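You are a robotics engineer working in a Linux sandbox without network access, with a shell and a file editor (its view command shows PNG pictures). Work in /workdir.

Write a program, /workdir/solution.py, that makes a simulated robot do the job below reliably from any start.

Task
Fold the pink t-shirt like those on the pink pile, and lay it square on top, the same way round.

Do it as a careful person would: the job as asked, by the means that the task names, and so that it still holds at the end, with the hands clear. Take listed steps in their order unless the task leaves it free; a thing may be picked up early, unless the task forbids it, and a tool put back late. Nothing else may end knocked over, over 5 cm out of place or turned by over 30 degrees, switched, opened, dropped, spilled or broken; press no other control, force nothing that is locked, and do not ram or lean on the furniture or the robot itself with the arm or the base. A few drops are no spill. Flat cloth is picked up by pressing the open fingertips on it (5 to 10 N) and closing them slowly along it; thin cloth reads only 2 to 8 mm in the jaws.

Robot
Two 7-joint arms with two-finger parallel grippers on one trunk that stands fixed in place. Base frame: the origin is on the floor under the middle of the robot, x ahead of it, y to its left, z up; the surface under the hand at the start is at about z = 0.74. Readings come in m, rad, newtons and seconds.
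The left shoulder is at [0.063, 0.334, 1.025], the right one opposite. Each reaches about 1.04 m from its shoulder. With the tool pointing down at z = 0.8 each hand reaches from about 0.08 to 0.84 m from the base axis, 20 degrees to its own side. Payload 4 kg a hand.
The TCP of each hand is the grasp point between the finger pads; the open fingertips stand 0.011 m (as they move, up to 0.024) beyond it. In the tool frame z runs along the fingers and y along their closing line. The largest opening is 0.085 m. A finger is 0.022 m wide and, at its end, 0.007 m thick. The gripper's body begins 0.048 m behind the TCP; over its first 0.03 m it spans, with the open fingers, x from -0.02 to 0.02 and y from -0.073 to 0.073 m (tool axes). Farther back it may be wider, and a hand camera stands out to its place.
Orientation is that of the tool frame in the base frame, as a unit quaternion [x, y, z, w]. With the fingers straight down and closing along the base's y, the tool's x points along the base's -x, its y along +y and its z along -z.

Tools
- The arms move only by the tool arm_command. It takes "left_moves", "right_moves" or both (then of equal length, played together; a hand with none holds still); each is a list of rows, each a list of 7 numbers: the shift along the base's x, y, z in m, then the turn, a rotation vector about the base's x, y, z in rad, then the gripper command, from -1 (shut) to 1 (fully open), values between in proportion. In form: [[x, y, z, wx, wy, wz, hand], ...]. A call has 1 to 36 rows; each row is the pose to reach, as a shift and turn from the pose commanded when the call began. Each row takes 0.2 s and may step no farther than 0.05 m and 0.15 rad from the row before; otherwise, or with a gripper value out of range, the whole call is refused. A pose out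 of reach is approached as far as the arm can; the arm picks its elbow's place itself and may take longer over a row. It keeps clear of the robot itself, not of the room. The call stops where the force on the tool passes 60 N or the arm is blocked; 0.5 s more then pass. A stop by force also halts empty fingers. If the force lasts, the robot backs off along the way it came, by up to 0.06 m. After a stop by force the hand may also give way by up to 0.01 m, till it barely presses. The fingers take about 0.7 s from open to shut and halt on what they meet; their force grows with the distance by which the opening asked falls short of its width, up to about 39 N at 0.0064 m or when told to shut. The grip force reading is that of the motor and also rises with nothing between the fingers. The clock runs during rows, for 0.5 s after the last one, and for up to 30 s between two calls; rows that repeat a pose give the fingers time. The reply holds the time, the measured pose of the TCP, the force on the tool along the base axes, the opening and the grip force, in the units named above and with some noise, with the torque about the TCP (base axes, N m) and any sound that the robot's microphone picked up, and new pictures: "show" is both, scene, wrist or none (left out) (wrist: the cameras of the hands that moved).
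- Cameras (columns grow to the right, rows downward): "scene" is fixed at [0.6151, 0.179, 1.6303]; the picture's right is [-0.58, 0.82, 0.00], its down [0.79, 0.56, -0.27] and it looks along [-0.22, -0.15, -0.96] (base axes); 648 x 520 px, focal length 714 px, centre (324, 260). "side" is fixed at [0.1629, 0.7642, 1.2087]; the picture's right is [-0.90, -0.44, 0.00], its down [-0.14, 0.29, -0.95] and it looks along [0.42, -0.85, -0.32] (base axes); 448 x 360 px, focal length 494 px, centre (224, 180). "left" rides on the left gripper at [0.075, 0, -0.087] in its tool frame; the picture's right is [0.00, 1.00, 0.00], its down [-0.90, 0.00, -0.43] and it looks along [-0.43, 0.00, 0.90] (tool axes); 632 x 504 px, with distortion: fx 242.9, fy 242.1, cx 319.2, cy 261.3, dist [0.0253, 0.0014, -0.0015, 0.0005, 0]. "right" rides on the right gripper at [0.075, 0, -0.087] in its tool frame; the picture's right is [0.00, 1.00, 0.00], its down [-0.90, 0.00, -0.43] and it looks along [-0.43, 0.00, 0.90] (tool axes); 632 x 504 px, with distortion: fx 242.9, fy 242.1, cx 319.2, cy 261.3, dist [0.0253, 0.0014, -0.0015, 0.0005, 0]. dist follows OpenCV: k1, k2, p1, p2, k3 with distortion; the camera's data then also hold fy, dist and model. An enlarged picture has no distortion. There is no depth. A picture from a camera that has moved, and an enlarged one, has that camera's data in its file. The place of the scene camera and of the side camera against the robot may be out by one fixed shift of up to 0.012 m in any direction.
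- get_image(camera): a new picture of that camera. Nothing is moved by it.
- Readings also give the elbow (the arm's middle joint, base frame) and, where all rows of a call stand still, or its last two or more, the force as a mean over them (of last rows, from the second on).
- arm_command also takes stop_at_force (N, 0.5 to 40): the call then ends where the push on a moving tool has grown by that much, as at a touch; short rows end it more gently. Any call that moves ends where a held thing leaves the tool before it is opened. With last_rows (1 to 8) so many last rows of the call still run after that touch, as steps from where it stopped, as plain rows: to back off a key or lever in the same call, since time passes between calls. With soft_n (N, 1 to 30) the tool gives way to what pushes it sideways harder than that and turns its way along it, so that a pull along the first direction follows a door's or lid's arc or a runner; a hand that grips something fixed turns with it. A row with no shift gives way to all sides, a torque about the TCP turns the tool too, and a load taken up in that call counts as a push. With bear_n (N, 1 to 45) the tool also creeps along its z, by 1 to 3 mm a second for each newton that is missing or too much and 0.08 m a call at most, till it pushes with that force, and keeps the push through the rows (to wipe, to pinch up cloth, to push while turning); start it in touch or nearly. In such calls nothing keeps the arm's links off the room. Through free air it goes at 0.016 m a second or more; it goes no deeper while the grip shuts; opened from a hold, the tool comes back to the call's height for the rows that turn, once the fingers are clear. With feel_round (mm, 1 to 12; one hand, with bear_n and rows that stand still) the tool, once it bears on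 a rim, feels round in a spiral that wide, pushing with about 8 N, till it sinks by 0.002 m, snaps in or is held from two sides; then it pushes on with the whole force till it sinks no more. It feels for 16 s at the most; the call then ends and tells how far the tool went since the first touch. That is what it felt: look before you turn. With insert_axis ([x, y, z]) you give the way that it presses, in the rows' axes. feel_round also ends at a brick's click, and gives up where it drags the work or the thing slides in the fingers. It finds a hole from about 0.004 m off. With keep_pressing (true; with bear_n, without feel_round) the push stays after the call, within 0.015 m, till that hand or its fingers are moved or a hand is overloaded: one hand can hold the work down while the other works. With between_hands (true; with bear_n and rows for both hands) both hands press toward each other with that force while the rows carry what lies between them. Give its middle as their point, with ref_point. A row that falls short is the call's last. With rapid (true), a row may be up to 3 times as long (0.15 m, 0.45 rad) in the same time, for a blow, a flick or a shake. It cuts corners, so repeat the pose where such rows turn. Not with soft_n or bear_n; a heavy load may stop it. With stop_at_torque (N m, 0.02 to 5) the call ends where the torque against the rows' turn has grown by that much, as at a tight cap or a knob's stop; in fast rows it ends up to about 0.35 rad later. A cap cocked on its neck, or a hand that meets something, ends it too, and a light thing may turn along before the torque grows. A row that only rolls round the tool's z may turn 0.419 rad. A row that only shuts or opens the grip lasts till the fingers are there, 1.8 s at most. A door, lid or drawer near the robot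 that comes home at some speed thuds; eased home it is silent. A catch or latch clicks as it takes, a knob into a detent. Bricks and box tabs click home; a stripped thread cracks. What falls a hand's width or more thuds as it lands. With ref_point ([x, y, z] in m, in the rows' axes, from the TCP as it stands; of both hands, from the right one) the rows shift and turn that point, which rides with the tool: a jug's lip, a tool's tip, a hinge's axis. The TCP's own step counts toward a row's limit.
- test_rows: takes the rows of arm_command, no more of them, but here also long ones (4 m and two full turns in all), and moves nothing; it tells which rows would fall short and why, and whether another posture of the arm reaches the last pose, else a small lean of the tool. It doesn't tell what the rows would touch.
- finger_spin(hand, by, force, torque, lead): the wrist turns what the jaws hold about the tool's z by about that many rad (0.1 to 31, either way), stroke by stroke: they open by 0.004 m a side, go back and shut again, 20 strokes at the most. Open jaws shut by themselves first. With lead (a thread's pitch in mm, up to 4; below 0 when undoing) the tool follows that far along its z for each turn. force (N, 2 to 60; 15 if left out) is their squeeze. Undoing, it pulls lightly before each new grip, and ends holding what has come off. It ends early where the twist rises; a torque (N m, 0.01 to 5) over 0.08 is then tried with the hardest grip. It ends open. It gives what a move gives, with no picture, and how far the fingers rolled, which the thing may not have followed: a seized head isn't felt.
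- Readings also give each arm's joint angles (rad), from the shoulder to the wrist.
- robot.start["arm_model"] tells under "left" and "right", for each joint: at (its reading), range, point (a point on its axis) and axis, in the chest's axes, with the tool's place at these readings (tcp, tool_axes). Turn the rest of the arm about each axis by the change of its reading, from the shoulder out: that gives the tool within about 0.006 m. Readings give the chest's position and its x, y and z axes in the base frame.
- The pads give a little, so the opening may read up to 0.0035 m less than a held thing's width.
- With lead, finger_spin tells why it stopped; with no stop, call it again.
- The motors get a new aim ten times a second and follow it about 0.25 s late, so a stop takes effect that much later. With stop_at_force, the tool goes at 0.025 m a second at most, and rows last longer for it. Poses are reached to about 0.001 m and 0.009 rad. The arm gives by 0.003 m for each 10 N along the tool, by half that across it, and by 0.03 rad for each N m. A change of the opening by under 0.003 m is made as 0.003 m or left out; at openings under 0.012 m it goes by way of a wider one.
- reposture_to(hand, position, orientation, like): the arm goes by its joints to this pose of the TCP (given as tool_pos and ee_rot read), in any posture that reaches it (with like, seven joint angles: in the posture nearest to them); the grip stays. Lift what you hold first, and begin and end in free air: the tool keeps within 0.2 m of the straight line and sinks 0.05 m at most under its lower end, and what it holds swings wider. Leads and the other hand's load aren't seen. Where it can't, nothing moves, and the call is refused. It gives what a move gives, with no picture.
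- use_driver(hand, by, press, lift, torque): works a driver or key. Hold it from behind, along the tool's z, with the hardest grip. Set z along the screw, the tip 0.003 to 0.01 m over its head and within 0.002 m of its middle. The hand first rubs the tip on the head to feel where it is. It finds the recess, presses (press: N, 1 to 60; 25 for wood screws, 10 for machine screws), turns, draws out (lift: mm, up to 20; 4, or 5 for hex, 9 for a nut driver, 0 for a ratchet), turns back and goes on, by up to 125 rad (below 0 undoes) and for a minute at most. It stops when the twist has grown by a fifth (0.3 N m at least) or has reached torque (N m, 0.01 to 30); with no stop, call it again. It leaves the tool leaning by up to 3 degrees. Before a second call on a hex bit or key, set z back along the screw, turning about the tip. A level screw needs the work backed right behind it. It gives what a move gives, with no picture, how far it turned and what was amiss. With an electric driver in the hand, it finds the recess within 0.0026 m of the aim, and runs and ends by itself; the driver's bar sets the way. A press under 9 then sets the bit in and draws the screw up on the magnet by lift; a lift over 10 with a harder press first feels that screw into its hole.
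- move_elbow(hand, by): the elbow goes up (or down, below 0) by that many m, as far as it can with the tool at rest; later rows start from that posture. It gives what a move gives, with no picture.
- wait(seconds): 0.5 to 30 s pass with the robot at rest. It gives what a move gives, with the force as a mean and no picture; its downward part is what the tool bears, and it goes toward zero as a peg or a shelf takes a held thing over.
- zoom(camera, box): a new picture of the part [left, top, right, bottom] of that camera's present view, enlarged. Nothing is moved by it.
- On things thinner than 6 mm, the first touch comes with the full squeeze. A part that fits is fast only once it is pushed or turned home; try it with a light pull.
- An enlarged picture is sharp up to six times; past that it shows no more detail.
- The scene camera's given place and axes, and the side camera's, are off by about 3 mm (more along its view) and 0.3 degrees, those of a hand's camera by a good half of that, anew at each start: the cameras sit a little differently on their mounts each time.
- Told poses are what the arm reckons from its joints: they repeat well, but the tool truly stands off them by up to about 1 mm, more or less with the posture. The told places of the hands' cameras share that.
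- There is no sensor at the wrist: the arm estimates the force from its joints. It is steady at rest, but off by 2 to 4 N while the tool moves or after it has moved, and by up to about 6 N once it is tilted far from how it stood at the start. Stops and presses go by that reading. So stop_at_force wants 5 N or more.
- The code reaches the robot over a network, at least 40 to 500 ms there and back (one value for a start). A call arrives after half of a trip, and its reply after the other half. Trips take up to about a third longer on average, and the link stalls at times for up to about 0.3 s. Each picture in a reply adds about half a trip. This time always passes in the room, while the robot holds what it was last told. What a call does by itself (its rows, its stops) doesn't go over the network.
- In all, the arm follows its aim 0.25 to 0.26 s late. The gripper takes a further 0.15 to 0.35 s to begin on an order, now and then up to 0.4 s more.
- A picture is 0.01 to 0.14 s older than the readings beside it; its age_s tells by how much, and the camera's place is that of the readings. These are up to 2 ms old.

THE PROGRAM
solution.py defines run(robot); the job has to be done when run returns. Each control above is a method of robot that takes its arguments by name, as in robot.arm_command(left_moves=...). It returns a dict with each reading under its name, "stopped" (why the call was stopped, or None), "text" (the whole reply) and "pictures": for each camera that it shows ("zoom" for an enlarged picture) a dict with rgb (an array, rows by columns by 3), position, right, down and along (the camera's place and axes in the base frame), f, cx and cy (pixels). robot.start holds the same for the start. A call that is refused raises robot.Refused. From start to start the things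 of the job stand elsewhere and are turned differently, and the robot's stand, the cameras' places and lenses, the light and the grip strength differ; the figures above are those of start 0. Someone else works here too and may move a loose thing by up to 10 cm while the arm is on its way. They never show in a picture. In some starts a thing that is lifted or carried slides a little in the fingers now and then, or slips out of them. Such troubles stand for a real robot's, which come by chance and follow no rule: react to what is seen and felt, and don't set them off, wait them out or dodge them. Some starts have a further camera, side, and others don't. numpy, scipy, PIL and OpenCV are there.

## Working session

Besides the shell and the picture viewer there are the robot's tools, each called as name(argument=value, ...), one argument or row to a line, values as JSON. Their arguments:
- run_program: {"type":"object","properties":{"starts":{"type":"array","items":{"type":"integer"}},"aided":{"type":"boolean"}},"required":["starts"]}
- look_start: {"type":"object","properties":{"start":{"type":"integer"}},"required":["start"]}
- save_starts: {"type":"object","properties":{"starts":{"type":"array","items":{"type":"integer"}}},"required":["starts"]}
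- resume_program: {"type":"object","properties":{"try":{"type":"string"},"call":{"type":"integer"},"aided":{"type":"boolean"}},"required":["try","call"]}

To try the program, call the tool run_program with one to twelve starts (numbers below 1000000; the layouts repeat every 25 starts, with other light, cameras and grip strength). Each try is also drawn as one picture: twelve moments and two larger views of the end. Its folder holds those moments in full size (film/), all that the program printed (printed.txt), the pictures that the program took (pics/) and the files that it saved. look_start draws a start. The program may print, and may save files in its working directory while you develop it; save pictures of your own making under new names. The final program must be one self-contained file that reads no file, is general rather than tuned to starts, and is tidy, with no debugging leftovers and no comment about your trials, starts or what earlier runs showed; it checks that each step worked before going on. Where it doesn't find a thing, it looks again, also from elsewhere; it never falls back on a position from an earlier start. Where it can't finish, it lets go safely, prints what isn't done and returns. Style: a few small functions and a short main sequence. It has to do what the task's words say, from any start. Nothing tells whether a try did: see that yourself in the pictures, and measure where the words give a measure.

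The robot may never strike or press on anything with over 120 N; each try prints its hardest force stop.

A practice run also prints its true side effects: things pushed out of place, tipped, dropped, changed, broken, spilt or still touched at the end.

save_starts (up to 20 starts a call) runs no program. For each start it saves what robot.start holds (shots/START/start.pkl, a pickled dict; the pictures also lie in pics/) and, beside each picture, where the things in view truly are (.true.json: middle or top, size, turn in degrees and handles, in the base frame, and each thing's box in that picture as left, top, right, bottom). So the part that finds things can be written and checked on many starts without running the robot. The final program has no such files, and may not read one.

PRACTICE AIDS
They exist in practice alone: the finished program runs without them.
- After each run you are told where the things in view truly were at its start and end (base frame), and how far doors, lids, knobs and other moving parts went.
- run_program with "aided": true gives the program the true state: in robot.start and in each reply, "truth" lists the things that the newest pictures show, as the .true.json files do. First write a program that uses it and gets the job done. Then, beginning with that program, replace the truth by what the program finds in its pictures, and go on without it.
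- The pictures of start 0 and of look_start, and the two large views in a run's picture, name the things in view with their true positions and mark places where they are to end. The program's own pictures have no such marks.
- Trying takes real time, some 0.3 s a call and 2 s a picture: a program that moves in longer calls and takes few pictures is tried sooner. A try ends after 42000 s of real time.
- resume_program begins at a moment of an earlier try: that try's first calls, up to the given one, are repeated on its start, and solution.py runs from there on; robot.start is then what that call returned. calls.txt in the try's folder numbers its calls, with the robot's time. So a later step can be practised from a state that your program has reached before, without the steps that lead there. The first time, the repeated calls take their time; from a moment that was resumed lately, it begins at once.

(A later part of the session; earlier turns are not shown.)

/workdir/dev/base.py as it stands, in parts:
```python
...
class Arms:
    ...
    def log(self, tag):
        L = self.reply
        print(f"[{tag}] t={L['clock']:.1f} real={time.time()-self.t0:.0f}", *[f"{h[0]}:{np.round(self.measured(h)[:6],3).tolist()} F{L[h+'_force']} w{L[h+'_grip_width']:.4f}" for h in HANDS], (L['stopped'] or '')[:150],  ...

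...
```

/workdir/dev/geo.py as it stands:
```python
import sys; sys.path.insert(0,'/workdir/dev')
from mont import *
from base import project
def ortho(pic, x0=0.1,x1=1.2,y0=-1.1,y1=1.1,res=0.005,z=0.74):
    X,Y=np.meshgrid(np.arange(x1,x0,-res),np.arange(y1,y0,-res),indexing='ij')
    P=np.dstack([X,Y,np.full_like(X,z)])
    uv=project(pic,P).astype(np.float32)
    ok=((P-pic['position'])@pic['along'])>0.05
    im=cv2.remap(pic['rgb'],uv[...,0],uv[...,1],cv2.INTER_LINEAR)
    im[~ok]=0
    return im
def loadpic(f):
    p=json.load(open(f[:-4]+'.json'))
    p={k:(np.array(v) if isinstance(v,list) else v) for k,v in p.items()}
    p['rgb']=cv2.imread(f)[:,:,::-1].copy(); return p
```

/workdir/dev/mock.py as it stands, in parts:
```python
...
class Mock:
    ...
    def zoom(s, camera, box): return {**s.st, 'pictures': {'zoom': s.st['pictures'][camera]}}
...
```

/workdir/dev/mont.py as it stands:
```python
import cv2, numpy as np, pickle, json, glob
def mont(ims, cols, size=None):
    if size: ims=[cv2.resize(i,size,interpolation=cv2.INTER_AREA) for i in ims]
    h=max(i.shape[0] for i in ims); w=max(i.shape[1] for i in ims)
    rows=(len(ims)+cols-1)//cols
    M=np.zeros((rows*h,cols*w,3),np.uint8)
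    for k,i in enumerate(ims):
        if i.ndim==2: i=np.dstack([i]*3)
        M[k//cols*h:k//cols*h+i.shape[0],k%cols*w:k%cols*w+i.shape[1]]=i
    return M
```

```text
[over] t=49.0 real=1225 l:[0.425, 0.02, 0.85, 0.407, -0.01, 0.02] F[0.3, -1.6, -4.5] w0.0404 r:[0.4, -0.1, 0.786, 0.305, 0.006, 0.003] F[0.0, 2.8, 3.3] w0.0040 stopped in row 5 (right hand): the force on the tool passed its limit at 60 N (the readings are from after the stop); the commanded pose is now the me
[down] t=50.5 real=1254 l:[0.43, 0.021, 0.788, 0.403, 0.006, -0.007] F[1.0, 0.6, 0.5] w0.0408 r:[0.4, -0.102, 0.784, 0.301, -0.006, -0.003] F[1.7, 2.0, -1.9] w0.0040 
[pinch] t=54.8 real=1343 l:[0.431, 0.02, 0.772, 0.401, 0.007, -0.007] F[-1.2, 0.7, 5.4] w0.0024 r:[0.399, -0.102, 0.784, 0.301, -0.006, -0.003] F[2.0, 1.9, -1.7] w0.0040 
[up] t=56.8 real=1376 l:[0.43, 0.02, 0.85, 0.399, 0.006, -0.007] F[1.4, 0.2, 0.3] w0.0024 r:[0.4, -0.102, 0.863, 0.301, -0.008, -0.003] F[1.8, 3.8, -1.6] w0.0040 
[hem] t=59.3 real=1414 l:[0.549, 0.25, 1.248, -0.298, 0.142, -0.025] F[0.5, -0.1, 0.1] w0.0024 r:[0.549, 0.008, 1.248, 0.303, 0.317, 0.228] F[0.0, 0.3, -0.5] w0.0040 
[stretch] t=61.6 real=1442 l:[0.549, 0.275, 1.248, -0.298, 0.143, -0.021] F[1.2, -3.6, 0.5] w0.0024 r:[0.549, -0.016, 1.248, 0.306, 0.292, 0.193] F[1.2, 4.7, 0.0] w0.0040 stopped in row 4 (right hand): the force on the tool changed by as much as was asked; the commanded pose now lies on the row's line, as far along as t
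gap 0.29080171938969
    truth hang [[0.534, -0.019, 1.225], [0.546, 0.26, 1.212], [0.535, 0.292, 0.827], [0.54, -0.013, 0.872]] neck [0.574, 0.101, 0.779] open 0.1 top 1.245
[out] t=64.0 real=1469 l:[0.351, 0.269, 1.25, -0.305, 0.054, -0.006] F[0.3, -1.9, 1.2] w0.0024 r:[0.349, -0.008, 1.25, 0.293, 0.063, 0.066] F[0.3, 2.9, -0.2] w0.0040 
[hemlay] t=68.8 real=1529 l:[0.86, 0.268, 0.78, -0.298, 0.3, -0.019] F[1.6, -0.5, 0.8] w0.0024 r:[0.86, -0.008, 0.779, 0.291, 0.498, 0.2] F[-0.1, 0.9, -0.8] w0.0040 
[open] t=71.2 real=1554 l:[0.86, 0.268, 0.78, -0.296, 0.298, -0.018] F[1.5, 0.6, 1.1] w0.0500 r:[0.86, -0.008, 0.78, 0.294, 0.5, 0.203] F[0.0, 0.4, -1.2] w0.0496 
[view] t=75.0 real=1568 l:[0.464, 0.177, 1.29, -0.376, 0.191, -0.069] F[0.2, 0.4, 0.9] w0.0852 r:[0.401, -0.4, 1.1, -0.196, -0.006, -0.001] F[0.1, 0.8, -0.6] w0.0000 
    truth flat [[0.877, -0.022, 0.742], [0.871, 0.249, 0.754], [0.614, 0.298, 0.742], [0.56, -0.03, 0.741]] neck [0.446, 0.124, 0.743] open 0.74 top 0.778

start 8: the program ran to its end; ended at 69 s after 30 calls; force stops 0; side effects: none; picture: runs/005_start8/film.png
truly, at the start (base frame, m): pink t-shirt middle [0.595, 0.001, 0.766], its own corners (two of the hem, then the upper outer ends) [[0.561, 0.037, 0.742], [0.596, -0.014, 0.767], [0.546, 0.116, 0.742], [0.537, -0.065, 0.741]], the middle of its top edge [0.706, 0.061, 0.743], 20% lying open; folded pink t-shirt middle [0.635, -0.353, 0.771], turned -97.0 degrees; folded pink t-shirt middle [0.644, -0.357, 0.75], turned -100.0 degrees
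truly, at the end (base frame, m): pink t-shirt middle [0.595, 0.003, 0.754], its own corners (two of the hem, then the upper outer ends) [[0.344, -0.013, 0.681], [0.509, -0.016, 0.742], [0.714, 0.066, 0.745], [0.596, -0.06, 0.741]], the middle of its top edge [0.783, 0.044, 0.749], 36% lying open; folded pink t-shirt middle [0.635, -0.353, 0.771], turned -97.0 degrees; folded pink t-shirt middle [0.644, -0.357, 0.75], turned -100.0 degrees
y] t=33.4 real=825 l:[0.4, 0.36, 0.783, -0.299, -0.006, 0.003] F[-0.5, -0.7, -1.3] w0.0031 r:[0.4, -0.1, 0.785, 0.297, 0.004, 0.003] F[-1.3, 1.7, -0.1] w0.0029 
[open] t=36.2 real=896 l:[0.399, 0.36, 0.783, -0.305, -0.006, 0.001] F[-1.0, -2.2, -1.6] w0.0499 r:[0.401, -0.101, 0.785, 0.297, 0.004, 0.003] F[-1.4, 1.9, -0.3] w0.0029 
[view] t=39.0 real=964 l:[0.507, 0.14, 1.188, -0.413, -0.003, 0.005] F[-1.8, 0.2, 1.4] w0.0847 r:[0.401, -0.1, 0.785, 0.297, 0.004, 0.003] F[-1.5, 0.7, -1.4] w0.0029 
    truth diag [[0.401, -0.101, 0.759], [0.493, 0.037, 0.741], [0.386, 0.368, 0.745], [0.731, 0.003, 0.747]] neck [0.643, 0.275, 0.742] open 0.59 top 0.778
[over] t=42.6 real=1055 l:[0.47, 0.033, 0.84, -1.381, -0.006, 0.005] F[-0.5, 0.3, 2.7] w0.0403 r:[0.401, -0.101, 0.785, 0.297, 0.004, 0.003] F[-2.0, 1.1, -1.9] w0.0029 
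[down] t=44.2 real=1095 l:[0.476, 0.028, 0.784, -1.379, -0.008, -0.06] F[-0.8, 1.6, 25.9] w0.0403 r:[0.398, -0.104, 0.774, 0.293, -0.045, -0.051] F[-0.8, 0.3, -26.5] w0.0029 
[pinch] t=46.4 real=1151 l:[0.473, 0.031, 0.797, -1.382, -0.006, -0.029] F[0.4, -0.8, 12.5] w0.0000 r:[0.4, -0.101, 0.781, 0.297, -0.011, -0.02] F[-1.1, -0.4, -12.3] w0.0029 
[up] t=48.4 real=1200 l:[0.473, 0.031, 0.879, -1.381, -0.01, -0.044] F[1.2, -0.3, 16.9] w0.0000 r:[0.4, -0.1, 0.865, 0.299, -0.018, -0.025] F[-2.4, -0.1, -15.1] w0.0029 
[hem] t=51.6 real=1256 l:[0.548, 0.267, 1.243, -0.302, 0.119, -0.004] F[-0.6, 0.9, 1.2] w0.0000 r:[0.549, -0.005, 1.25, 0.303, 0.309, 0.216] F[-0.5, 0.0, 1.0] w0.0029 
    truth hang [[0.557, 0.0, 1.225], [0.515, -0.011, 0.972], [0.444, 0.037, 0.742], [0.497, 0.039, 0.855]] neck [0.656, -0.022, 0.75] open 0.12 top 1.246
[out] t=54.8 real=1310 l:[0.82, 0.265, 1.25, -0.296, 0.797, -0.073] F[-1.6, 0.2, -0.3] w0.0000 r:[0.819, -0.005, 1.25, 0.309, 0.89, 0.411] F[-2.6, 1.5, -0.6] w0.0029 
[hemlay] t=60.7 real=1405 l:[0.331, 0.265, 0.78, -0.299, 0.002, -0.0] F[1.4, -0.8, 0.5] w0.0000 r:[0.331, -0.005, 0.78, 0.301, -0.004, -0.003] F[-2.1, 1.1, -1.5] w0.0029 
[open] t=63.6 real=1440 l:[0.33, 0.265, 0.78, -0.299, 0.002, -0.0] F[0.9, -1.3, 1.6] w0.0499 r:[0.331, -0.005, 0.78, 0.301, -0.002, -0.002] F[-1.7, 0.9, -1.8] w0.0504 
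[view] t=67.7 real=1447 l:[0.463, 0.177, 1.29, -0.374, 0.183, -0.075] F[-0.5, 1.4, 1.3] w0.0852 r:[0.401, -0.399, 1.1, -0.192, -0.003, -0.006] F[-1.2, 0.9, -0.3] w0.0000 
    truth flat [[0.344, -0.013, 0.681], [0.509, -0.016, 0.742], [0.714, 0.066, 0.745], [0.596, -0.06, 0.741]] neck [0.783, 0.044, 0.749] open 0.36 top 0.787

start 15: the program ran to its end; ended at 59 s after 30 calls; force stops 0; side effects: none; picture: runs/005_start15/film.png
truly, at the start (base frame, m): pink t-shirt middle [0.526, 0.03, 0.766], its own corners (two of the hem, then the upper outer ends) [[0.489, 0.062, 0.742], [0.529, 0.015, 0.767], [0.465, 0.14, 0.742], [0.475, -0.042, 0.741]], the middle of its top edge [0.63, 0.101, 0.743], 20% lying open; folded pink t-shirt middle [0.57, -0.341, 0.771], turned -120.0 degrees; folded pink t-shirt middle [0.58, -0.338, 0.75], turned -122.0 degrees
truly, at the end (base frame, m): pink t-shirt middle [0.627, 0.014, 0.755], its own corners (two of the hem, then the upper outer ends) [[0.31, -0.006, 0.738], [0.56, 0.001, 0.741], [0.838, 0.071, 0.744], [0.585, 0.035, 0.741]], the middle of its top edge [0.802, -0.067, 0.749], 33% lying open; folded pink t-shirt middle [0.57, -0.341, 0.771], turned -120.0 degrees; folded pink t-shirt middle [0.58, -0.338, 0.75], turned -122.0 degrees
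, -1.3] w0.0037 
[diaglay] t=32.5 real=850 l:[0.4, 0.36, 0.784, -0.301, 0.008, 0.001] F[-0.3, -0.2, 0.5] w0.0043 r:[0.401, -0.1, 0.786, 0.303, -0.002, -0.002] F[0.2, -0.9, 0.0] w0.0037 
[open] t=34.2 real=890 l:[0.4, 0.36, 0.784, -0.301, 0.008, 0.001] F[-0.4, -0.1, 0.7] w0.0505 r:[0.402, -0.1, 0.786, 0.303, -0.002, -0.002] F[0.1, -0.9, 0.0] w0.0037 
[view] t=36.7 real=940 l:[0.509, 0.14, 1.19, -0.409, 0.001, 0.006] F[-1.7, -0.1, -0.2] w0.0853 r:[0.402, -0.1, 0.786, 0.303, -0.002, -0.002] F[0.2, -0.8, -1.5] w0.0037 
    truth diag [[0.379, -0.106, 0.768], [0.43, 0.019, 0.742], [0.384, 0.363, 0.745], [0.752, 0.012, 0.747]] neck [0.65, 0.279, 0.742] open 0.58 top 0.778
[over] t=38.8 real=989 l:[0.412, 0.008, 0.841, 0.543, 0.001, 0.002] F[0.5, 0.9, -0.1] w0.0403 r:[0.402, -0.1, 0.786, 0.303, -0.002, -0.002] F[0.0, -1.4, -1.0] w0.0037 
[down] t=42.5 real=1062 l:[0.412, 0.008, 0.769, 0.543, -0.002, 0.006] F[0.7, -0.1, -0.2] w0.0403 r:[0.402, -0.1, 0.786, 0.303, -0.002, -0.002] F[0.3, -1.6, -0.9] w0.0037 
[pinch] t=44.2 real=1100 l:[0.412, 0.007, 0.764, 0.543, 0.001, 0.002] F[-0.3, -0.2, 1.7] w0.0000 r:[0.402, -0.1, 0.786, 0.303, -0.002, -0.002] F[0.3, -1.6, -0.9] w0.0037 
[up] t=45.2 real=1126 l:[0.411, 0.008, 0.843, 0.54, -0.001, 0.002] F[-0.4, 0.1, -1.1] w0.0000 r:[0.401, -0.1, 0.866, 0.303, -0.002, -0.002] F[1.8, -0.2, -0.5] w0.0037 
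[hem] t=48.3 real=1194 l:[0.55, 0.266, 1.249, -0.298, 0.151, -0.021] F[0.1, 0.7, 0.7] w0.0000 r:[0.551, -0.005, 1.251, 0.3, 0.284, 0.191] F[0.4, 0.2, -0.7] w0.0037 
    truth hang [[0.534, -0.007, 1.227], [0.537, -0.045, 0.945], [0.531, 0.117, 0.748], [0.523, 0.035, 0.874]] neck [0.674, -0.002, 0.775] open 0.11 top 1.246
[out] t=50.1 real=1227 l:[0.821, 0.265, 1.248, -0.305, 0.793, -0.072] F[1.8, -0.9, -0.1] w0.0000 r:[0.82, -0.005, 1.25, 0.3, 0.868, 0.375] F[1.5, 0.0, -2.8] w0.0037 
[hemlay] t=54.7 real=1319 l:[0.33, 0.265, 0.78, -0.299, 0.006, -0.001] F[1.1, 0.2, -0.1] w0.0000 r:[0.33, -0.005, 0.78, 0.297, -0.001, -0.004] F[-0.1, -0.8, -1.0] w0.0037 
[open] t=56.3 real=1339 l:[0.33, 0.265, 0.78, -0.299, -0.004, 0.003] F[0.1, -0.4, -0.3] w0.0499 r:[0.33, -0.005, 0.78, 0.299, -0.001, -0.004] F[-0.4, -0.8, -1.0] w0.0496 
[view] t=58.9 real=1344 l:[0.462, 0.177, 1.289, -0.38, 0.184, -0.07] F[1.9, 0.0, -0.2] w0.0853 r:[0.4, -0.4, 1.1, -0.19, -0.004, 0.0] F[0.6, 0.4, 0.0] w0.0000 
    truth flat [[0.31, -0.006, 0.738], [0.56, 0.001, 0.741], [0.838, 0.071, 0.744], [0.585, 0.035, 0.741]] neck [0.802, -0.067, 0.749] open 0.33 top 0.786

start 16: the program ran to its end; ended at 75 s after 30 calls; force stops 1, the hardest at 81 N; side effects: none; picture: runs/005_start16/film.png
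truly, at the start (base frame, m): pink t-shirt middle [0.493, 0.054, 0.766], its own corners (two of the hem, then the upper outer ends) [[0.443, 0.055, 0.742], [0.504, 0.043, 0.767], [0.376, 0.099, 0.742], [0.499, -0.034, 0.741]], the middle of its top edge [0.527, 0.175, 0.743], 20% lying open; folded pink t-shirt middle [0.533, -0.358, 0.771], turned -69.0 degrees; folded pink t-shirt middle [0.542, -0.347, 0.75], turned -71.0 degrees
truly, at the end (base frame, m): pink t-shirt middle [0.586, 0.013, 0.753], its own corners (two of the hem, then the upper outer ends) [[0.879, 0.005, 0.763], [0.686, 0.027, 0.742], [0.529, 0.146, 0.742], [0.499, 0.036, 0.759]], the middle of its top edge [0.447, -0.077, 0.742], 33% lying open; folded pink t-shirt middle [0.533, -0.358, 0.771], turned -69.0 degrees; folded pink t-shirt middle [0.542, -0.347, 0.75], turned -71.0 degrees
, -2.0] w0.0029 
[open] t=43.2 real=1106 l:[0.399, 0.36, 0.782, -0.297, -0.003, 0.005] F[0.4, -0.5, 1.0] w0.0497 r:[0.4, -0.101, 0.785, 0.297, 0.001, 0.004] F[0.2, -0.9, -2.0] w0.0029 
[view] t=46.1 real=1177 l:[0.507, 0.14, 1.188, -0.411, -0.011, 0.008] F[1.3, 1.1, 0.2] w0.0853 r:[0.4, -0.1, 0.785, 0.297, 0.003, 0.005] F[0.1, -1.5, -2.0] w0.0029 
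    truth diag [[0.4, -0.101, 0.76], [0.413, 0.035, 0.745], [0.389, 0.367, 0.747], [0.727, 0.0, 0.746]] neck [0.646, 0.273, 0.742] open 0.58 top 0.775
[over] t=50.1 real=1254 l:[0.401, 0.023, 0.847, -0.86, 0.015, -0.033] F[5.6, 4.7, 15.6] w0.0400 r:[0.393, -0.106, 0.776, 0.295, -0.011, -0.01] F[-5.5, -5.7, -14.9] w0.0029 
[down] t=52.4 real=1298 l:[0.413, 0.018, 0.82, -0.837, 0.088, -0.133] F[0.4, 1.9, -1.0] w0.0400 r:[0.388, -0.113, 0.769, 0.273, -0.099, -0.06] F[-0.4, -1.3, 2.7] w0.0029 stopped in row 3 (left hand): the force on the tool passed its limit at 81 N (the readings are from after the stop) (hand on the other arm); the comma
[pinch] t=54.6 real=1341 l:[0.416, 0.016, 0.82, -0.843, 0.089, -0.119] F[1.1, 1.6, 5.1] w0.0000 r:[0.387, -0.113, 0.768, 0.277, -0.103, -0.061] F[0.5, -1.5, 1.7] w0.0029 
[up] t=56.2 real=1367 l:[0.415, 0.017, 0.898, -0.842, 0.081, -0.108] F[1.3, 2.1, 0.5] w0.0000 r:[0.387, -0.113, 0.847, 0.279, -0.091, -0.055] F[-1.1, -1.9, -1.1] w0.0029 
[hem] t=58.8 real=1403 l:[0.549, 0.265, 1.248, -0.302, 0.139, -0.021] F[0.6, 0.7, -0.3] w0.0000 r:[0.55, -0.006, 1.25, 0.297, 0.285, 0.189] F[-0.5, -1.1, -1.7] w0.0029 
    truth hang [[0.558, -0.001, 1.227], [0.592, 0.073, 0.927], [0.432, 0.111, 0.741], [0.495, 0.064, 0.853]] neck [0.605, -0.054, 0.742] open 0.15 top 1.239
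[out] t=61.8 real=1434 l:[0.349, 0.265, 1.247, -0.303, 0.037, -0.008] F[0.5, 0.0, 0.2] w0.0000 r:[0.35, -0.005, 1.25, 0.299, 0.061, 0.068] F[-0.8, -0.3, -0.4] w0.0029 
[hemlay] t=66.9 real=1484 l:[0.859, 0.266, 0.777, -0.299, 0.33, -0.025] F[1.0, 0.2, -1.4] w0.0000 r:[0.86, -0.006, 0.78, 0.296, 0.506, 0.209] F[-0.8, -1.0, 0.1] w0.0029 
[open] t=69.0 real=1510 l:[0.859, 0.266, 0.778, -0.301, 0.338, -0.025] F[0.4, 1.2, -0.5] w0.0500 r:[0.861, -0.005, 0.78, 0.296, 0.503, 0.206] F[-0.8, -0.9, 0.6] w0.0504 
[view] t=72.9 real=1532 l:[0.462, 0.177, 1.288, -0.378, 0.173, -0.068] F[1.4, 0.4, -0.3] w0.0853 r:[0.402, -0.399, 1.1, -0.198, -0.006, -0.001] F[-0.9, -1.0, -0.5] w0.0000 
    truth flat [[0.879, 0.005, 0.763], [0.686, 0.027, 0.742], [0.529, 0.146, 0.742], [0.499, 0.036, 0.759]] neck [0.447, -0.077, 0.742] open 0.33 top 0.782

start 22: the program ran to its end; ended at 61 s after 30 calls; force stops 0; side effects: none; picture: runs/005_start22/film.png
truly, at the start (base frame, m): pink t-shirt middle [0.524, -0.08, 0.766], its own corners (two of the hem, then the upper outer ends) [[0.477, -0.065, 0.742], [0.533, -0.092, 0.767], [0.424, -0.003, 0.742], [0.505, -0.166, 0.741]], the middle of its top edge [0.591, 0.027, 0.743], 20% lying open; folded pink t-shirt middle [0.602, -0.421, 0.771], turned -58.0 degrees; folded pink t-shirt middle [0.607, -0.412, 0.75], turned -61.0 degrees
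truly, at the end (base frame, m): pink t-shirt middle [0.643, 0.022, 0.753], its own corners (two of the hem, then the upper outer ends) [[0.886, -0.03, 0.77], [0.651, -0.124, 0.742], [0.609, 0.075, 0.744], [0.57, 0.114, 0.749]], the middle of its top edge [0.504, -0.022, 0.745], 38% lying open; folded pink t-shirt middle [0.602, -0.421, 0.771], turned -58.0 degrees; folded pink t-shirt middle [0.607, -0.412, 0.75], turned -61.0 degrees
0.6, -1.7, 2.4] w0.0040 
[diaglay] t=32.9 real=827 l:[0.401, 0.36, 0.786, -0.301, 0.01, 0.0] F[0.3, -0.1, -1.4] w0.0043 r:[0.399, -0.1, 0.783, 0.299, -0.003, 0.006] F[1.0, -1.3, 0.9] w0.0040 
[open] t=35.5 real=893 l:[0.4, 0.36, 0.785, -0.301, 0.01, 0.0] F[-0.5, 0.5, -1.8] w0.0505 r:[0.399, -0.1, 0.783, 0.299, -0.003, 0.006] F[0.9, -1.3, 1.0] w0.0040 
[view] t=38.1 real=951 l:[0.509, 0.14, 1.19, -0.413, 0.009, 0.002] F[-2.4, 0.7, -1.1] w0.0851 r:[0.399, -0.1, 0.783, 0.299, -0.003, 0.006] F[0.5, -0.8, 0.8] w0.0040 
    truth diag [[0.379, -0.107, 0.767], [0.426, 0.024, 0.742], [0.387, 0.367, 0.747], [0.747, 0.006, 0.747]] neck [0.645, 0.273, 0.742] open 0.58 top 0.779
[over] t=40.8 real=1016 l:[0.408, 0.013, 0.842, 0.574, 0.007, 0.006] F[0.0, -0.3, 0.5] w0.0399 r:[0.399, -0.1, 0.783, 0.299, -0.003, 0.006] F[0.8, -1.3, 1.4] w0.0040 
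[down] t=42.3 real=1051 l:[0.408, 0.013, 0.77, 0.572, 0.005, 0.006] F[-1.1, -1.0, -0.1] w0.0399 r:[0.399, -0.1, 0.783, 0.299, -0.003, 0.006] F[0.9, -1.3, 0.6] w0.0040 
[pinch] t=44.2 real=1097 l:[0.408, 0.012, 0.764, 0.582, 0.005, 0.004] F[-0.2, 1.1, 4.9] w0.0000 r:[0.399, -0.1, 0.783, 0.299, -0.003, 0.006] F[0.9, -1.2, 0.6] w0.0040 
[up] t=45.3 real=1128 l:[0.408, 0.013, 0.843, 0.582, 0.01, 0.003] F[-0.4, 0.0, -1.0] w0.0000 r:[0.399, -0.1, 0.862, 0.299, -0.003, 0.006] F[-1.0, -1.0, -0.6] w0.0040 
[hem] t=47.8 real=1192 l:[0.55, 0.266, 1.248, -0.304, 0.147, -0.018] F[-1.4, -0.4, -0.3] w0.0000 r:[0.549, -0.005, 1.248, 0.304, 0.286, 0.2] F[-1.1, -0.8, -0.2] w0.0040 
    truth hang [[0.535, -0.008, 1.227], [0.514, -0.069, 0.949], [0.542, 0.109, 0.75], [0.593, 0.047, 0.885]] neck [0.639, -0.02, 0.77] open 0.1 top 1.247
[out] t=49.9 real=1232 l:[0.35, 0.265, 1.249, -0.301, 0.055, -0.012] F[1.3, 0.4, 0.1] w0.0000 r:[0.349, -0.005, 1.248, 0.299, 0.059, 0.08] F[1.5, -0.1, -0.5] w0.0040 
[hemlay] t=54.5 real=1327 l:[0.859, 0.265, 0.778, -0.302, 0.348, -0.026] F[-0.5, -0.2, 0.7] w0.0000 r:[0.859, -0.005, 0.777, 0.304, 0.502, 0.214] F[-1.5, -2.2, 0.7] w0.0040 
[open] t=56.4 real=1360 l:[0.859, 0.265, 0.778, -0.3, 0.353, -0.033] F[0.7, 0.9, 0.4] w0.0505 r:[0.859, -0.005, 0.778, 0.304, 0.501, 0.216] F[0.0, 1.0, 2.1] w0.0495 
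[view] t=59.9 real=1385 l:[0.462, 0.177, 1.288, -0.38, 0.191, -0.078] F[-0.2, 1.2, 0.0] w0.0848 r:[0.4, -0.4, 1.098, -0.194, -0.005, 0.009] F[-0.4, -1.8, 0.2] w0.0000 
    truth flat [[0.886, -0.03, 0.77], [0.651, -0.124, 0.742], [0.609, 0.075, 0.744], [0.57, 0.114, 0.749]] neck [0.504, -0.022, 0.745] open 0.38 top 0.799

start 24: the program ran to its end; ended at 64 s after 30 calls; force stops 0; side effects: none; picture: runs/005_start24/film.png
truly, at the start (base frame, m): pink t-shirt middle [0.613, 0.024, 0.766], its own corners (two of the hem, then the upper outer ends) [[0.579, 0.06, 0.742], [0.614, 0.009, 0.767], [0.564, 0.139, 0.742], [0.555, -0.042, 0.741]], the middle of its top edge [0.724, 0.084, 0.743], 20% lying open; folded pink t-shirt middle [0.556, -0.338, 0.771], turned -90.0 degrees; folded pink t-shirt middle [0.565, -0.335, 0.75], turned -93.0 degrees
truly, at the end (base frame, m): pink t-shirt middle [0.488, 0.209, 0.733], its own corners (two of the hem, then the upper outer ends) [[0.351, 0.034, 0.619], [0.375, 0.333, 0.615], [0.561, 0.3, 0.741], [0.649, 0.074, 0.746]], the middle of its top edge [0.629, 0.243, 0.742], 40% lying open; folded pink t-shirt middle [0.556, -0.338, 0.771], turned -90.0 degrees; folded pink t-shirt middle [0.565, -0.335, 0.75], turned -93.0 degrees
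19, -0.405, -0.002, 0.002] F[0.5, -0.4, -0.7] w0.0850 r:[0.401, -0.099, 0.785, 0.297, 0.001, -0.006] F[1.7, 0.4, -0.2] w0.0023 
    truth diag [[0.402, -0.1, 0.761], [0.49, 0.044, 0.741], [0.384, 0.364, 0.746], [0.72, -0.004, 0.746]] neck [0.642, 0.272, 0.742] open 0.57 top 0.775
[over] t=41.2 real=1079 l:[0.468, 0.04, 0.842, -1.345, 0.006, 0.001] F[-0.2, -1.1, 0.1] w0.0406 r:[0.401, -0.099, 0.785, 0.297, 0.001, -0.006] F[0.3, 1.3, 0.9] w0.0023 
[down] t=42.7 real=1115 l:[0.468, 0.04, 0.771, -1.343, 0.003, -0.002] F[-1.1, 2.1, 5.0] w0.0410 r:[0.401, -0.1, 0.786, 0.293, 0.0, 0.0] F[0.7, -1.5, 0.2] w0.0023 
[pinch] t=44.7 real=1196 l:[0.469, 0.04, 0.772, -1.344, 0.005, -0.007] F[-1.6, 1.6, 8.1] w0.0059 r:[0.402, -0.099, 0.786, 0.293, 0.005, 0.009] F[1.9, -2.3, 1.3] w0.0023 
[up] t=46.1 real=1248 l:[0.469, 0.04, 0.849, -1.34, -0.001, -0.004] F[0.5, 0.2, -0.8] w0.0059 r:[0.4, -0.099, 0.865, 0.295, 0.002, 0.0] F[-0.4, -1.6, -0.5] w0.0023 
[hem] t=48.5 real=1315 l:[0.547, 0.244, 1.247, -0.357, 0.134, -0.059] F[-1.7, -28.4, -1.7] w0.0062 r:[0.546, 0.016, 1.249, 0.327, 0.282, 0.232] F[4.0, 27.8, 0.6] w0.0031 
    truth hang [[0.554, 0.021, 1.228], [0.541, 0.185, 1.14], [0.507, 0.282, 0.861], [0.624, 0.208, 0.985]] neck [0.55, 0.249, 0.907] open 0.13 top 1.253
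[out] t=51.3 real=1386 l:[0.818, 0.236, 1.251, -0.319, 0.79, -0.135] F[-4.1, -9.6, -4.2] w0.0051 r:[0.811, 0.021, 1.256, 0.313, 0.853, 0.438] F[2.1, 9.2, -0.2] w0.0023 stopped in row 4 (left hand): the arm was blocked; the commanded pose is now the measured one
[hemlay] t=56.3 real=1463 l:[0.332, 0.268, 0.782, -0.311, 0.011, 0.006] F[0.3, -21.1, 0.2] w0.0039 r:[0.336, -0.002, 0.783, 0.313, 0.019, 0.011] F[1.2, 18.6, -0.2] w0.0031 
[open] t=59.5 real=1501 l:[0.333, 0.259, 0.784, -0.336, 0.018, -0.015] F[0.2, 0.1, -0.5] w0.0503 r:[0.337, 0.012, 0.788, 0.33, 0.026, 0.049] F[0.0, -1.1, -1.0] w0.0499  left hand out of reach, approached as far as the arm can: row 1 (row 1: the arm can't take that pose from this posture; short by 0.0 m and 0.052 rad) right hand out of reach, approached as far as the arm can: row 1 (row 1: the arm can't take that pose from this posture; short by 0.0 m and 0.07 rad)
[view] t=62.4 real=1520 l:[0.46, 0.195, 1.286, -0.372, 0.186, -0.072] F[-0.3, 0.2, -0.8] w0.0850 r:[0.397, -0.429, 1.09, -0.194, 0.002, -0.002] F[-0.4, -0.1, 0.7] w0.0000 
    truth flat [[0.351, 0.034, 0.619], [0.375, 0.333, 0.615], [0.561, 0.3, 0.741], [0.649, 0.074, 0.746]] neck [0.629, 0.243, 0.742] open 0.4 top 0.793

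start 9: the program ran to its end; ended at 59 s after 30 calls; force stops 0; side effects: none; picture: runs/005_start9/film.png
truly, at the start (base frame, m): pink t-shirt middle [0.489, 0.052, 0.766], its own corners (two of the hem, then the upper outer ends) [[0.456, 0.09, 0.742], [0.489, 0.037, 0.767], [0.443, 0.17, 0.742], [0.428, -0.011, 0.741]], the middle of its top edge [0.601, 0.109, 0.743], 20% lying open; folded pink t-shirt middle [0.5, -0.332, 0.771], turned -81.0 degrees; folded pink t-shirt middle [0.511, -0.32, 0.75], turned -83.0 degrees
truly, at the end (base frame, m): pink t-shirt middle [0.628, 0.013, 0.754], its own corners (two of the hem, then the upper outer ends) [[0.307, -0.001, 0.744], [0.61, 0.036, 0.755], [0.878, 0.066, 0.747], [0.596, 0.051, 0.741]], the middle of its top edge [0.787, -0.075, 0.742], 35% lying open; folded pink t-shirt middle [0.5, -0.332, 0.771], turned -81.0 degrees; folded pink t-shirt middle [0.511, -0.32, 0.75], turned -83.0 degrees
] F[-1.0, 1.6, 0.2] w0.0036 
[diaglay] t=31.1 real=843 l:[0.4, 0.361, 0.783, -0.297, 0.001, 0.004] F[1.3, -0.5, -0.4] w0.0036 r:[0.4, -0.1, 0.784, 0.303, 0.002, -0.002] F[0.3, 0.3, 0.6] w0.0036 
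[open] t=33.6 real=904 l:[0.4, 0.361, 0.783, -0.297, -0.003, -0.004] F[1.2, -0.5, -1.1] w0.0501 r:[0.4, -0.1, 0.785, 0.305, 0.004, -0.001] F[-0.6, -0.3, 0.9] w0.0036 
[view] t=36.1 real=963 l:[0.507, 0.14, 1.188, -0.409, 0.0, 0.002] F[0.2, -1.8, 2.6] w0.0852 r:[0.4, -0.1, 0.785, 0.305, 0.004, -0.001] F[0.0, 0.9, -1.6] w0.0036 
    truth diag [[0.378, -0.105, 0.768], [0.422, 0.016, 0.752], [0.388, 0.367, 0.746], [0.749, 0.008, 0.746]] neck [0.647, 0.275, 0.742] open 0.59 top 0.784
[over] t=38.0 real=1012 l:[0.403, 0.005, 0.839, 0.605, 0.003, -0.001] F[-0.3, -1.1, -0.1] w0.0396 r:[0.4, -0.099, 0.785, 0.305, 0.005, -0.003] F[0.0, 0.6, -1.2] w0.0036 
[down] t=41.6 real=1091 l:[0.402, 0.004, 0.767, 0.599, -0.001, -0.002] F[-0.2, -0.2, -0.4] w0.0396 r:[0.4, -0.1, 0.785, 0.303, 0.004, -0.001] F[-0.7, 0.9, 0.6] w0.0036 
[pinch] t=43.4 real=1141 l:[0.403, 0.004, 0.764, 0.599, 0.002, -0.006] F[-0.1, 1.0, 5.7] w0.0000 r:[0.4, -0.1, 0.785, 0.303, 0.004, -0.001] F[-0.7, 0.8, 0.6] w0.0036 
[up] t=44.5 real=1168 l:[0.403, 0.004, 0.841, 0.599, 0.002, -0.006] F[-0.8, -1.7, -1.1] w0.0000 r:[0.4, -0.099, 0.865, 0.303, 0.004, 0.001] F[0.0, 1.1, 0.0] w0.0036 
[hem] t=47.1 real=1224 l:[0.549, 0.266, 1.247, -0.3, 0.149, -0.016] F[0.7, -1.4, 1.3] w0.0000 r:[0.55, -0.005, 1.25, 0.302, 0.291, 0.199] F[-0.1, 1.0, -1.0] w0.0036 
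    truth hang [[0.534, -0.006, 1.227], [0.52, -0.023, 0.946], [0.588, 0.115, 0.746], [0.549, 0.066, 0.888]] neck [0.657, -0.05, 0.782] open 0.1 top 1.25
[out] t=49.4 real=1269 l:[0.82, 0.265, 1.247, -0.299, 0.796, -0.07] F[1.3, -2.8, 0.4] w0.0000 r:[0.82, -0.004, 1.249, 0.303, 0.873, 0.379] F[1.1, -0.3, -0.6] w0.0036 
[hemlay] t=54.5 real=1368 l:[0.33, 0.265, 0.777, -0.297, 0.006, 0.001] F[0.7, -2.8, 0.1] w0.0000 r:[0.33, -0.004, 0.779, 0.303, 0.002, 0.002] F[0.7, 0.9, -1.6] w0.0036 
[open] t=56.5 real=1389 l:[0.33, 0.265, 0.777, -0.297, -0.001, 0.004] F[-0.5, -2.8, 1.4] w0.0495 r:[0.33, -0.004, 0.779, 0.303, 0.002, 0.002] F[0.6, 0.9, -1.5] w0.0504 
[view] t=59.1 real=1394 l:[0.462, 0.177, 1.287, -0.37, 0.188, -0.072] F[1.5, -0.6, -0.2] w0.0852 r:[0.4, -0.4, 1.099, -0.188, 0.006, 0.003] F[0.5, 1.5, -1.1] w0.0000 
    truth flat [[0.307, -0.001, 0.744], [0.61, 0.036, 0.755], [0.878, 0.066, 0.747], [0.596, 0.051, 0.741]] neck [0.787, -0.075, 0.742] open 0.35 top 0.778

start 25: the program ran to its end; ended at 55 s after 30 calls; force stops 0; side effects: none; picture: runs/005_start25/film.png
truly, at the start (base frame, m): pink t-shirt middle [0.614, 0.156, 0.766], its own corners (two of the hem, then the upper outer ends) [[0.564, 0.162, 0.742], [0.624, 0.145, 0.767], [0.502, 0.214, 0.742], [0.61, 0.068, 0.741]], the middle of its top edge [0.661, 0.273, 0.743], 20% lying open; folded pink t-shirt middle [0.54, -0.286, 0.771], turned -95.0 degrees; folded pink t-shirt middle [0.549, -0.287, 0.75], turned -98.0 degrees
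truly, at the end (base frame, m): pink t-shirt middle [0.761, 0.218, 0.751], its own corners (two of the hem, then the upper outer ends) [[0.882, -0.027, 0.742], [0.875, 0.263, 0.765], [0.518, 0.194, 0.743], [0.834, 0.223, 0.741]], the middle of its top edge [0.689, 0.33, 0.742], 40% lying open; folded pink t-shirt middle [0.54, -0.286, 0.771], turned -95.0 degrees; folded pink t-shirt middle [0.549, -0.287, 0.75], turned -98.0 degrees
.0031 
[diaglay] t=29.7 real=743 l:[0.399, 0.36, 0.786, -0.305, 0.004, -0.003] F[2.4, -0.6, -0.3] w0.0036 r:[0.4, -0.1, 0.785, 0.299, -0.006, -0.001] F[-0.8, 1.2, -0.7] w0.0031 
[open] t=32.0 real=797 l:[0.399, 0.36, 0.786, -0.303, 0.004, -0.003] F[2.3, -0.6, -0.2] w0.0499 r:[0.4, -0.1, 0.785, 0.299, -0.006, -0.003] F[-1.0, 1.3, -0.7] w0.0031 
[view] t=34.3 real=844 l:[0.508, 0.139, 1.19, -0.413, 0.001, -0.004] F[0.8, -1.5, -1.5] w0.0853 r:[0.4, -0.1, 0.785, 0.299, -0.006, -0.003] F[-0.8, 1.2, -0.5] w0.0031 
    truth diag [[0.393, -0.103, 0.763], [0.652, 0.075, 0.761], [0.39, 0.374, 0.744], [0.748, 0.015, 0.749]] neck [0.653, 0.284, 0.742] open 0.62 top 0.773
[over] t=36.2 real=883 l:[0.629, 0.078, 0.843, -1.752, -0.007, -0.001] F[1.6, -1.5, -0.4] w0.0403 r:[0.4, -0.1, 0.785, 0.299, -0.006, -0.003] F[-1.0, 1.5, -0.5] w0.0031 
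[down] t=37.4 real=906 l:[0.629, 0.078, 0.771, -1.748, -0.006, -0.002] F[0.4, -1.0, -0.2] w0.0403 r:[0.4, -0.1, 0.785, 0.299, -0.006, -0.003] F[-1.0, 1.5, -0.5] w0.0031 
[pinch] t=40.1 real=989 l:[0.63, 0.077, 0.768, -1.749, -0.003, -0.003] F[-2.3, -1.7, 7.0] w0.0052 r:[0.4, -0.1, 0.785, 0.299, -0.006, -0.003] F[-0.7, 1.7, -0.5] w0.0031 
[up] t=41.2 real=1023 l:[0.629, 0.078, 0.843, -1.749, -0.004, -0.001] F[-0.1, -1.0, -1.0] w0.0052 r:[0.4, -0.099, 0.865, 0.299, -0.006, -0.001] F[-1.4, 1.1, -1.3] w0.0031 
[hem] t=43.3 real=1085 l:[0.551, 0.266, 1.251, -0.304, 0.151, -0.021] F[0.5, -1.2, -1.1] w0.0047 r:[0.55, -0.005, 1.251, 0.3, 0.282, 0.195] F[-1.3, 0.3, -0.6] w0.0031 
    truth hang [[0.55, -0.003, 1.227], [0.557, 0.266, 1.227], [0.444, 0.221, 0.875], [0.623, 0.234, 1.127]] neck [0.524, 0.355, 1.067] open 0.19 top 1.249
[out] t=44.9 real=1127 l:[0.351, 0.264, 1.25, -0.303, 0.056, -0.017] F[3.3, -1.5, -2.4] w0.0047 r:[0.35, -0.005, 1.25, 0.301, 0.061, 0.076] F[-1.7, 0.7, 0.2] w0.0031 
[hemlay] t=49.3 real=1248 l:[0.861, 0.266, 0.781, -0.304, 0.349, -0.033] F[3.6, 0.1, 2.8] w0.0044 r:[0.861, -0.005, 0.78, 0.3, 0.507, 0.208] F[-2.4, -0.7, 0.6] w0.0031 
[open] t=51.2 real=1291 l:[0.861, 0.265, 0.78, -0.302, 0.352, -0.027] F[3.1, -0.9, 1.4] w0.0499 r:[0.86, -0.004, 0.78, 0.3, 0.507, 0.208] F[-2.2, 0.3, 0.8] w0.0504 
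[view] t=54.6 real=1312 l:[0.465, 0.177, 1.289, -0.376, 0.194, -0.074] F[1.5, -0.7, -0.3] w0.0848 r:[0.401, -0.4, 1.099, -0.194, -0.004, 0.002] F[-2.6, 0.3, 0.4] w0.0000 
    truth flat [[0.882, -0.027, 0.742], [0.875, 0.263, 0.765], [0.518, 0.194, 0.743], [0.834, 0.223, 0.741]] neck [0.689, 0.33, 0.742] open 0.4 top 0.786

start 26: the program ran to its end; ended at 53 s after 30 calls; force stops 0; side effects: none; picture: runs/005_start26/film.png
truly, at the start (base frame, m): pink t-shirt middle [0.459, -0.018, 0.766], its own corners (two of the hem, then the upper outer ends) [[0.419, 0.011, 0.742], [0.463, -0.033, 0.767], [0.389, 0.086, 0.742], [0.413, -0.094, 0.741]], the middle of its top edge [0.556, 0.062, 0.743], 20% lying open; folded pink t-shirt middle [0.43, -0.408, 0.771], turned -69.0 degrees; folded pink t-shirt middle [0.439, -0.397, 0.75], turned -72.0 degrees
truly, at the end (base frame, m): pink t-shirt middle [0.674, 0.123, 0.75], its own corners (two of the hem, then the upper outer ends) [[0.853, 0.013, 0.742], [0.824, 0.209, 0.752], [0.498, 0.273, 0.762], [0.57, -0.049, 0.746]], the middle of its top edge [0.484, 0.123, 0.75], 64% lying open; folded pink t-shirt middle [0.43, -0.408, 0.771], turned -69.0 degrees; folded pink t-shirt middle [0.439, -0.397, 0.75], turned -72.0 degrees
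] w0.0036 
[diaglay] t=28.3 real=756 l:[0.401, 0.359, 0.785, -0.299, 0.005, 0.005] F[0.6, 2.1, 0.0] w0.0032 r:[0.401, -0.099, 0.786, 0.293, 0.001, -0.004] F[-0.6, -0.9, -0.5] w0.0036 
[open] t=30.6 real=817 l:[0.4, 0.359, 0.785, -0.297, 0.005, 0.005] F[-0.7, 2.6, 0.7] w0.0500 r:[0.401, -0.099, 0.786, 0.293, 0.0, -0.002] F[-0.7, -0.8, -0.4] w0.0036 
[view] t=33.0 real=877 l:[0.508, 0.139, 1.19, -0.415, 0.008, 0.007] F[-1.3, 2.6, -0.2] w0.0852 r:[0.401, -0.099, 0.786, 0.293, 0.0, -0.002] F[-0.4, 0.5, 0.0] w0.0036 
    truth diag [[0.379, -0.105, 0.77], [0.477, 0.02, 0.741], [0.388, 0.369, 0.745], [0.754, 0.011, 0.747]] neck [0.648, 0.276, 0.742] open 0.59 top 0.778
[over] t=34.9 real=922 l:[0.455, 0.014, 0.842, 0.214, 0.001, 0.008] F[0.3, 2.5, 1.9] w0.0404 r:[0.401, -0.099, 0.786, 0.293, -0.001, -0.004] F[-0.2, -0.9, -0.8] w0.0036 
[down] t=36.0 real=951 l:[0.456, 0.014, 0.771, 0.21, 0.001, 0.008] F[1.2, 2.4, 3.9] w0.0408 r:[0.401, -0.099, 0.785, 0.293, 0.0, -0.002] F[0.4, -0.4, -0.4] w0.0036 
[pinch] t=38.4 real=1037 l:[0.456, 0.015, 0.772, 0.218, 0.004, 0.0] F[0.5, 2.9, 6.7] w0.0020 r:[0.401, -0.099, 0.785, 0.293, 0.0, -0.002] F[-0.2, -0.2, -0.1] w0.0036 
[up] t=40.1 real=1084 l:[0.456, 0.015, 0.85, 0.218, 0.002, 0.002] F[-1.0, 2.1, -1.3] w0.0020 r:[0.401, -0.099, 0.865, 0.293, 0.001, -0.004] F[-0.5, -0.6, -1.8] w0.0036 
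[hem] t=42.1 real=1138 l:[0.548, 0.263, 1.248, -0.308, 0.148, -0.023] F[1.5, -3.1, 0.8] w0.0020 r:[0.549, -0.001, 1.249, 0.304, 0.281, 0.197] F[-0.9, 3.0, -1.1] w0.0036 
    truth hang [[0.533, -0.003, 1.228], [0.511, 0.221, 1.173], [0.514, 0.262, 0.836], [0.549, 0.063, 0.902]] neck [0.611, 0.101, 0.81] open 0.16 top 1.25
[out] t=43.4 real=1176 l:[0.35, 0.263, 1.248, -0.309, 0.052, -0.014] F[0.5, -6.3, 0.2] w0.0020 r:[0.35, -0.006, 1.251, 0.302, 0.079, 0.081] F[-1.3, 3.9, -1.7] w0.0036 
[hemlay] t=47.5 real=1265 l:[0.86, 0.261, 0.781, -0.312, 0.349, -0.034] F[-1.3, -1.6, 1.4] w0.0020 r:[0.86, -0.003, 0.784, 0.303, 0.508, 0.215] F[-2.3, 3.2, -1.2] w0.0036 
[open] t=50.5 real=1326 l:[0.86, 0.259, 0.783, -0.316, 0.352, -0.04] F[-0.4, 1.9, 1.7] w0.0504 r:[0.86, 0.001, 0.786, 0.307, 0.511, 0.221] F[-1.7, -1.5, -1.2] w0.0508 
[view] t=53.2 real=1342 l:[0.462, 0.181, 1.288, -0.37, 0.188, -0.064] F[-0.6, 2.6, -0.2] w0.0852 r:[0.4, -0.409, 1.095, -0.202, 0.003, -0.012] F[-0.9, -1.3, 0.1] w0.0000 
    truth flat [[0.853, 0.013, 0.742], [0.824, 0.209, 0.752], [0.498, 0.273, 0.762], [0.57, -0.049, 0.746]] neck [0.484, 0.123, 0.75] open 0.64 top 0.777
```

```bash
cd /workdir
python3 - <<'E'
import sys; sys.path.insert(0,'dev')
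from geo import *
import re
ss=[0, 1, 2, 6, 8, 15, 16, 22, 24, 9, 25, 26]
for k,name,box in ((1,'a',(0.33,0.83,-0.15,0.45)),(0,'b',(0.33,0.83,-0.1,0.5))):
    ims=[]
    for s in ss:
        fs=sorted(glob.glob(f'runs/005_start{s}/pics/*zoom.png'))
        o=ortho(loadpic(fs[k]),*box,res=0.00135,z=0.745)[:,:,::-1].copy()
        L=[l for l in open(f'runs/005_start{s}/printed.txt') if 'truth' in l][k]
        P=np.array(eval(re.search(r'\[\[.*?\]\]',L).group()))
        for i,p in enumerate(P):
            c=(int((box[3]-p[1])/0.00135),int((box[1]-p[0])/0.00135)); cv2.circle(o,c,2,(255,255,0),-1); cv2.putText(o,str(i),c,0,0.5,(255,255,0),1)
        cv2.putText(o,str(s),(10,20),0,0.7,(0,255,255),2); ims.append(o)
    cv2.imwrite(f'tmp/{name}.png',mont(ims,4))
E
```

```text
(no output)
```

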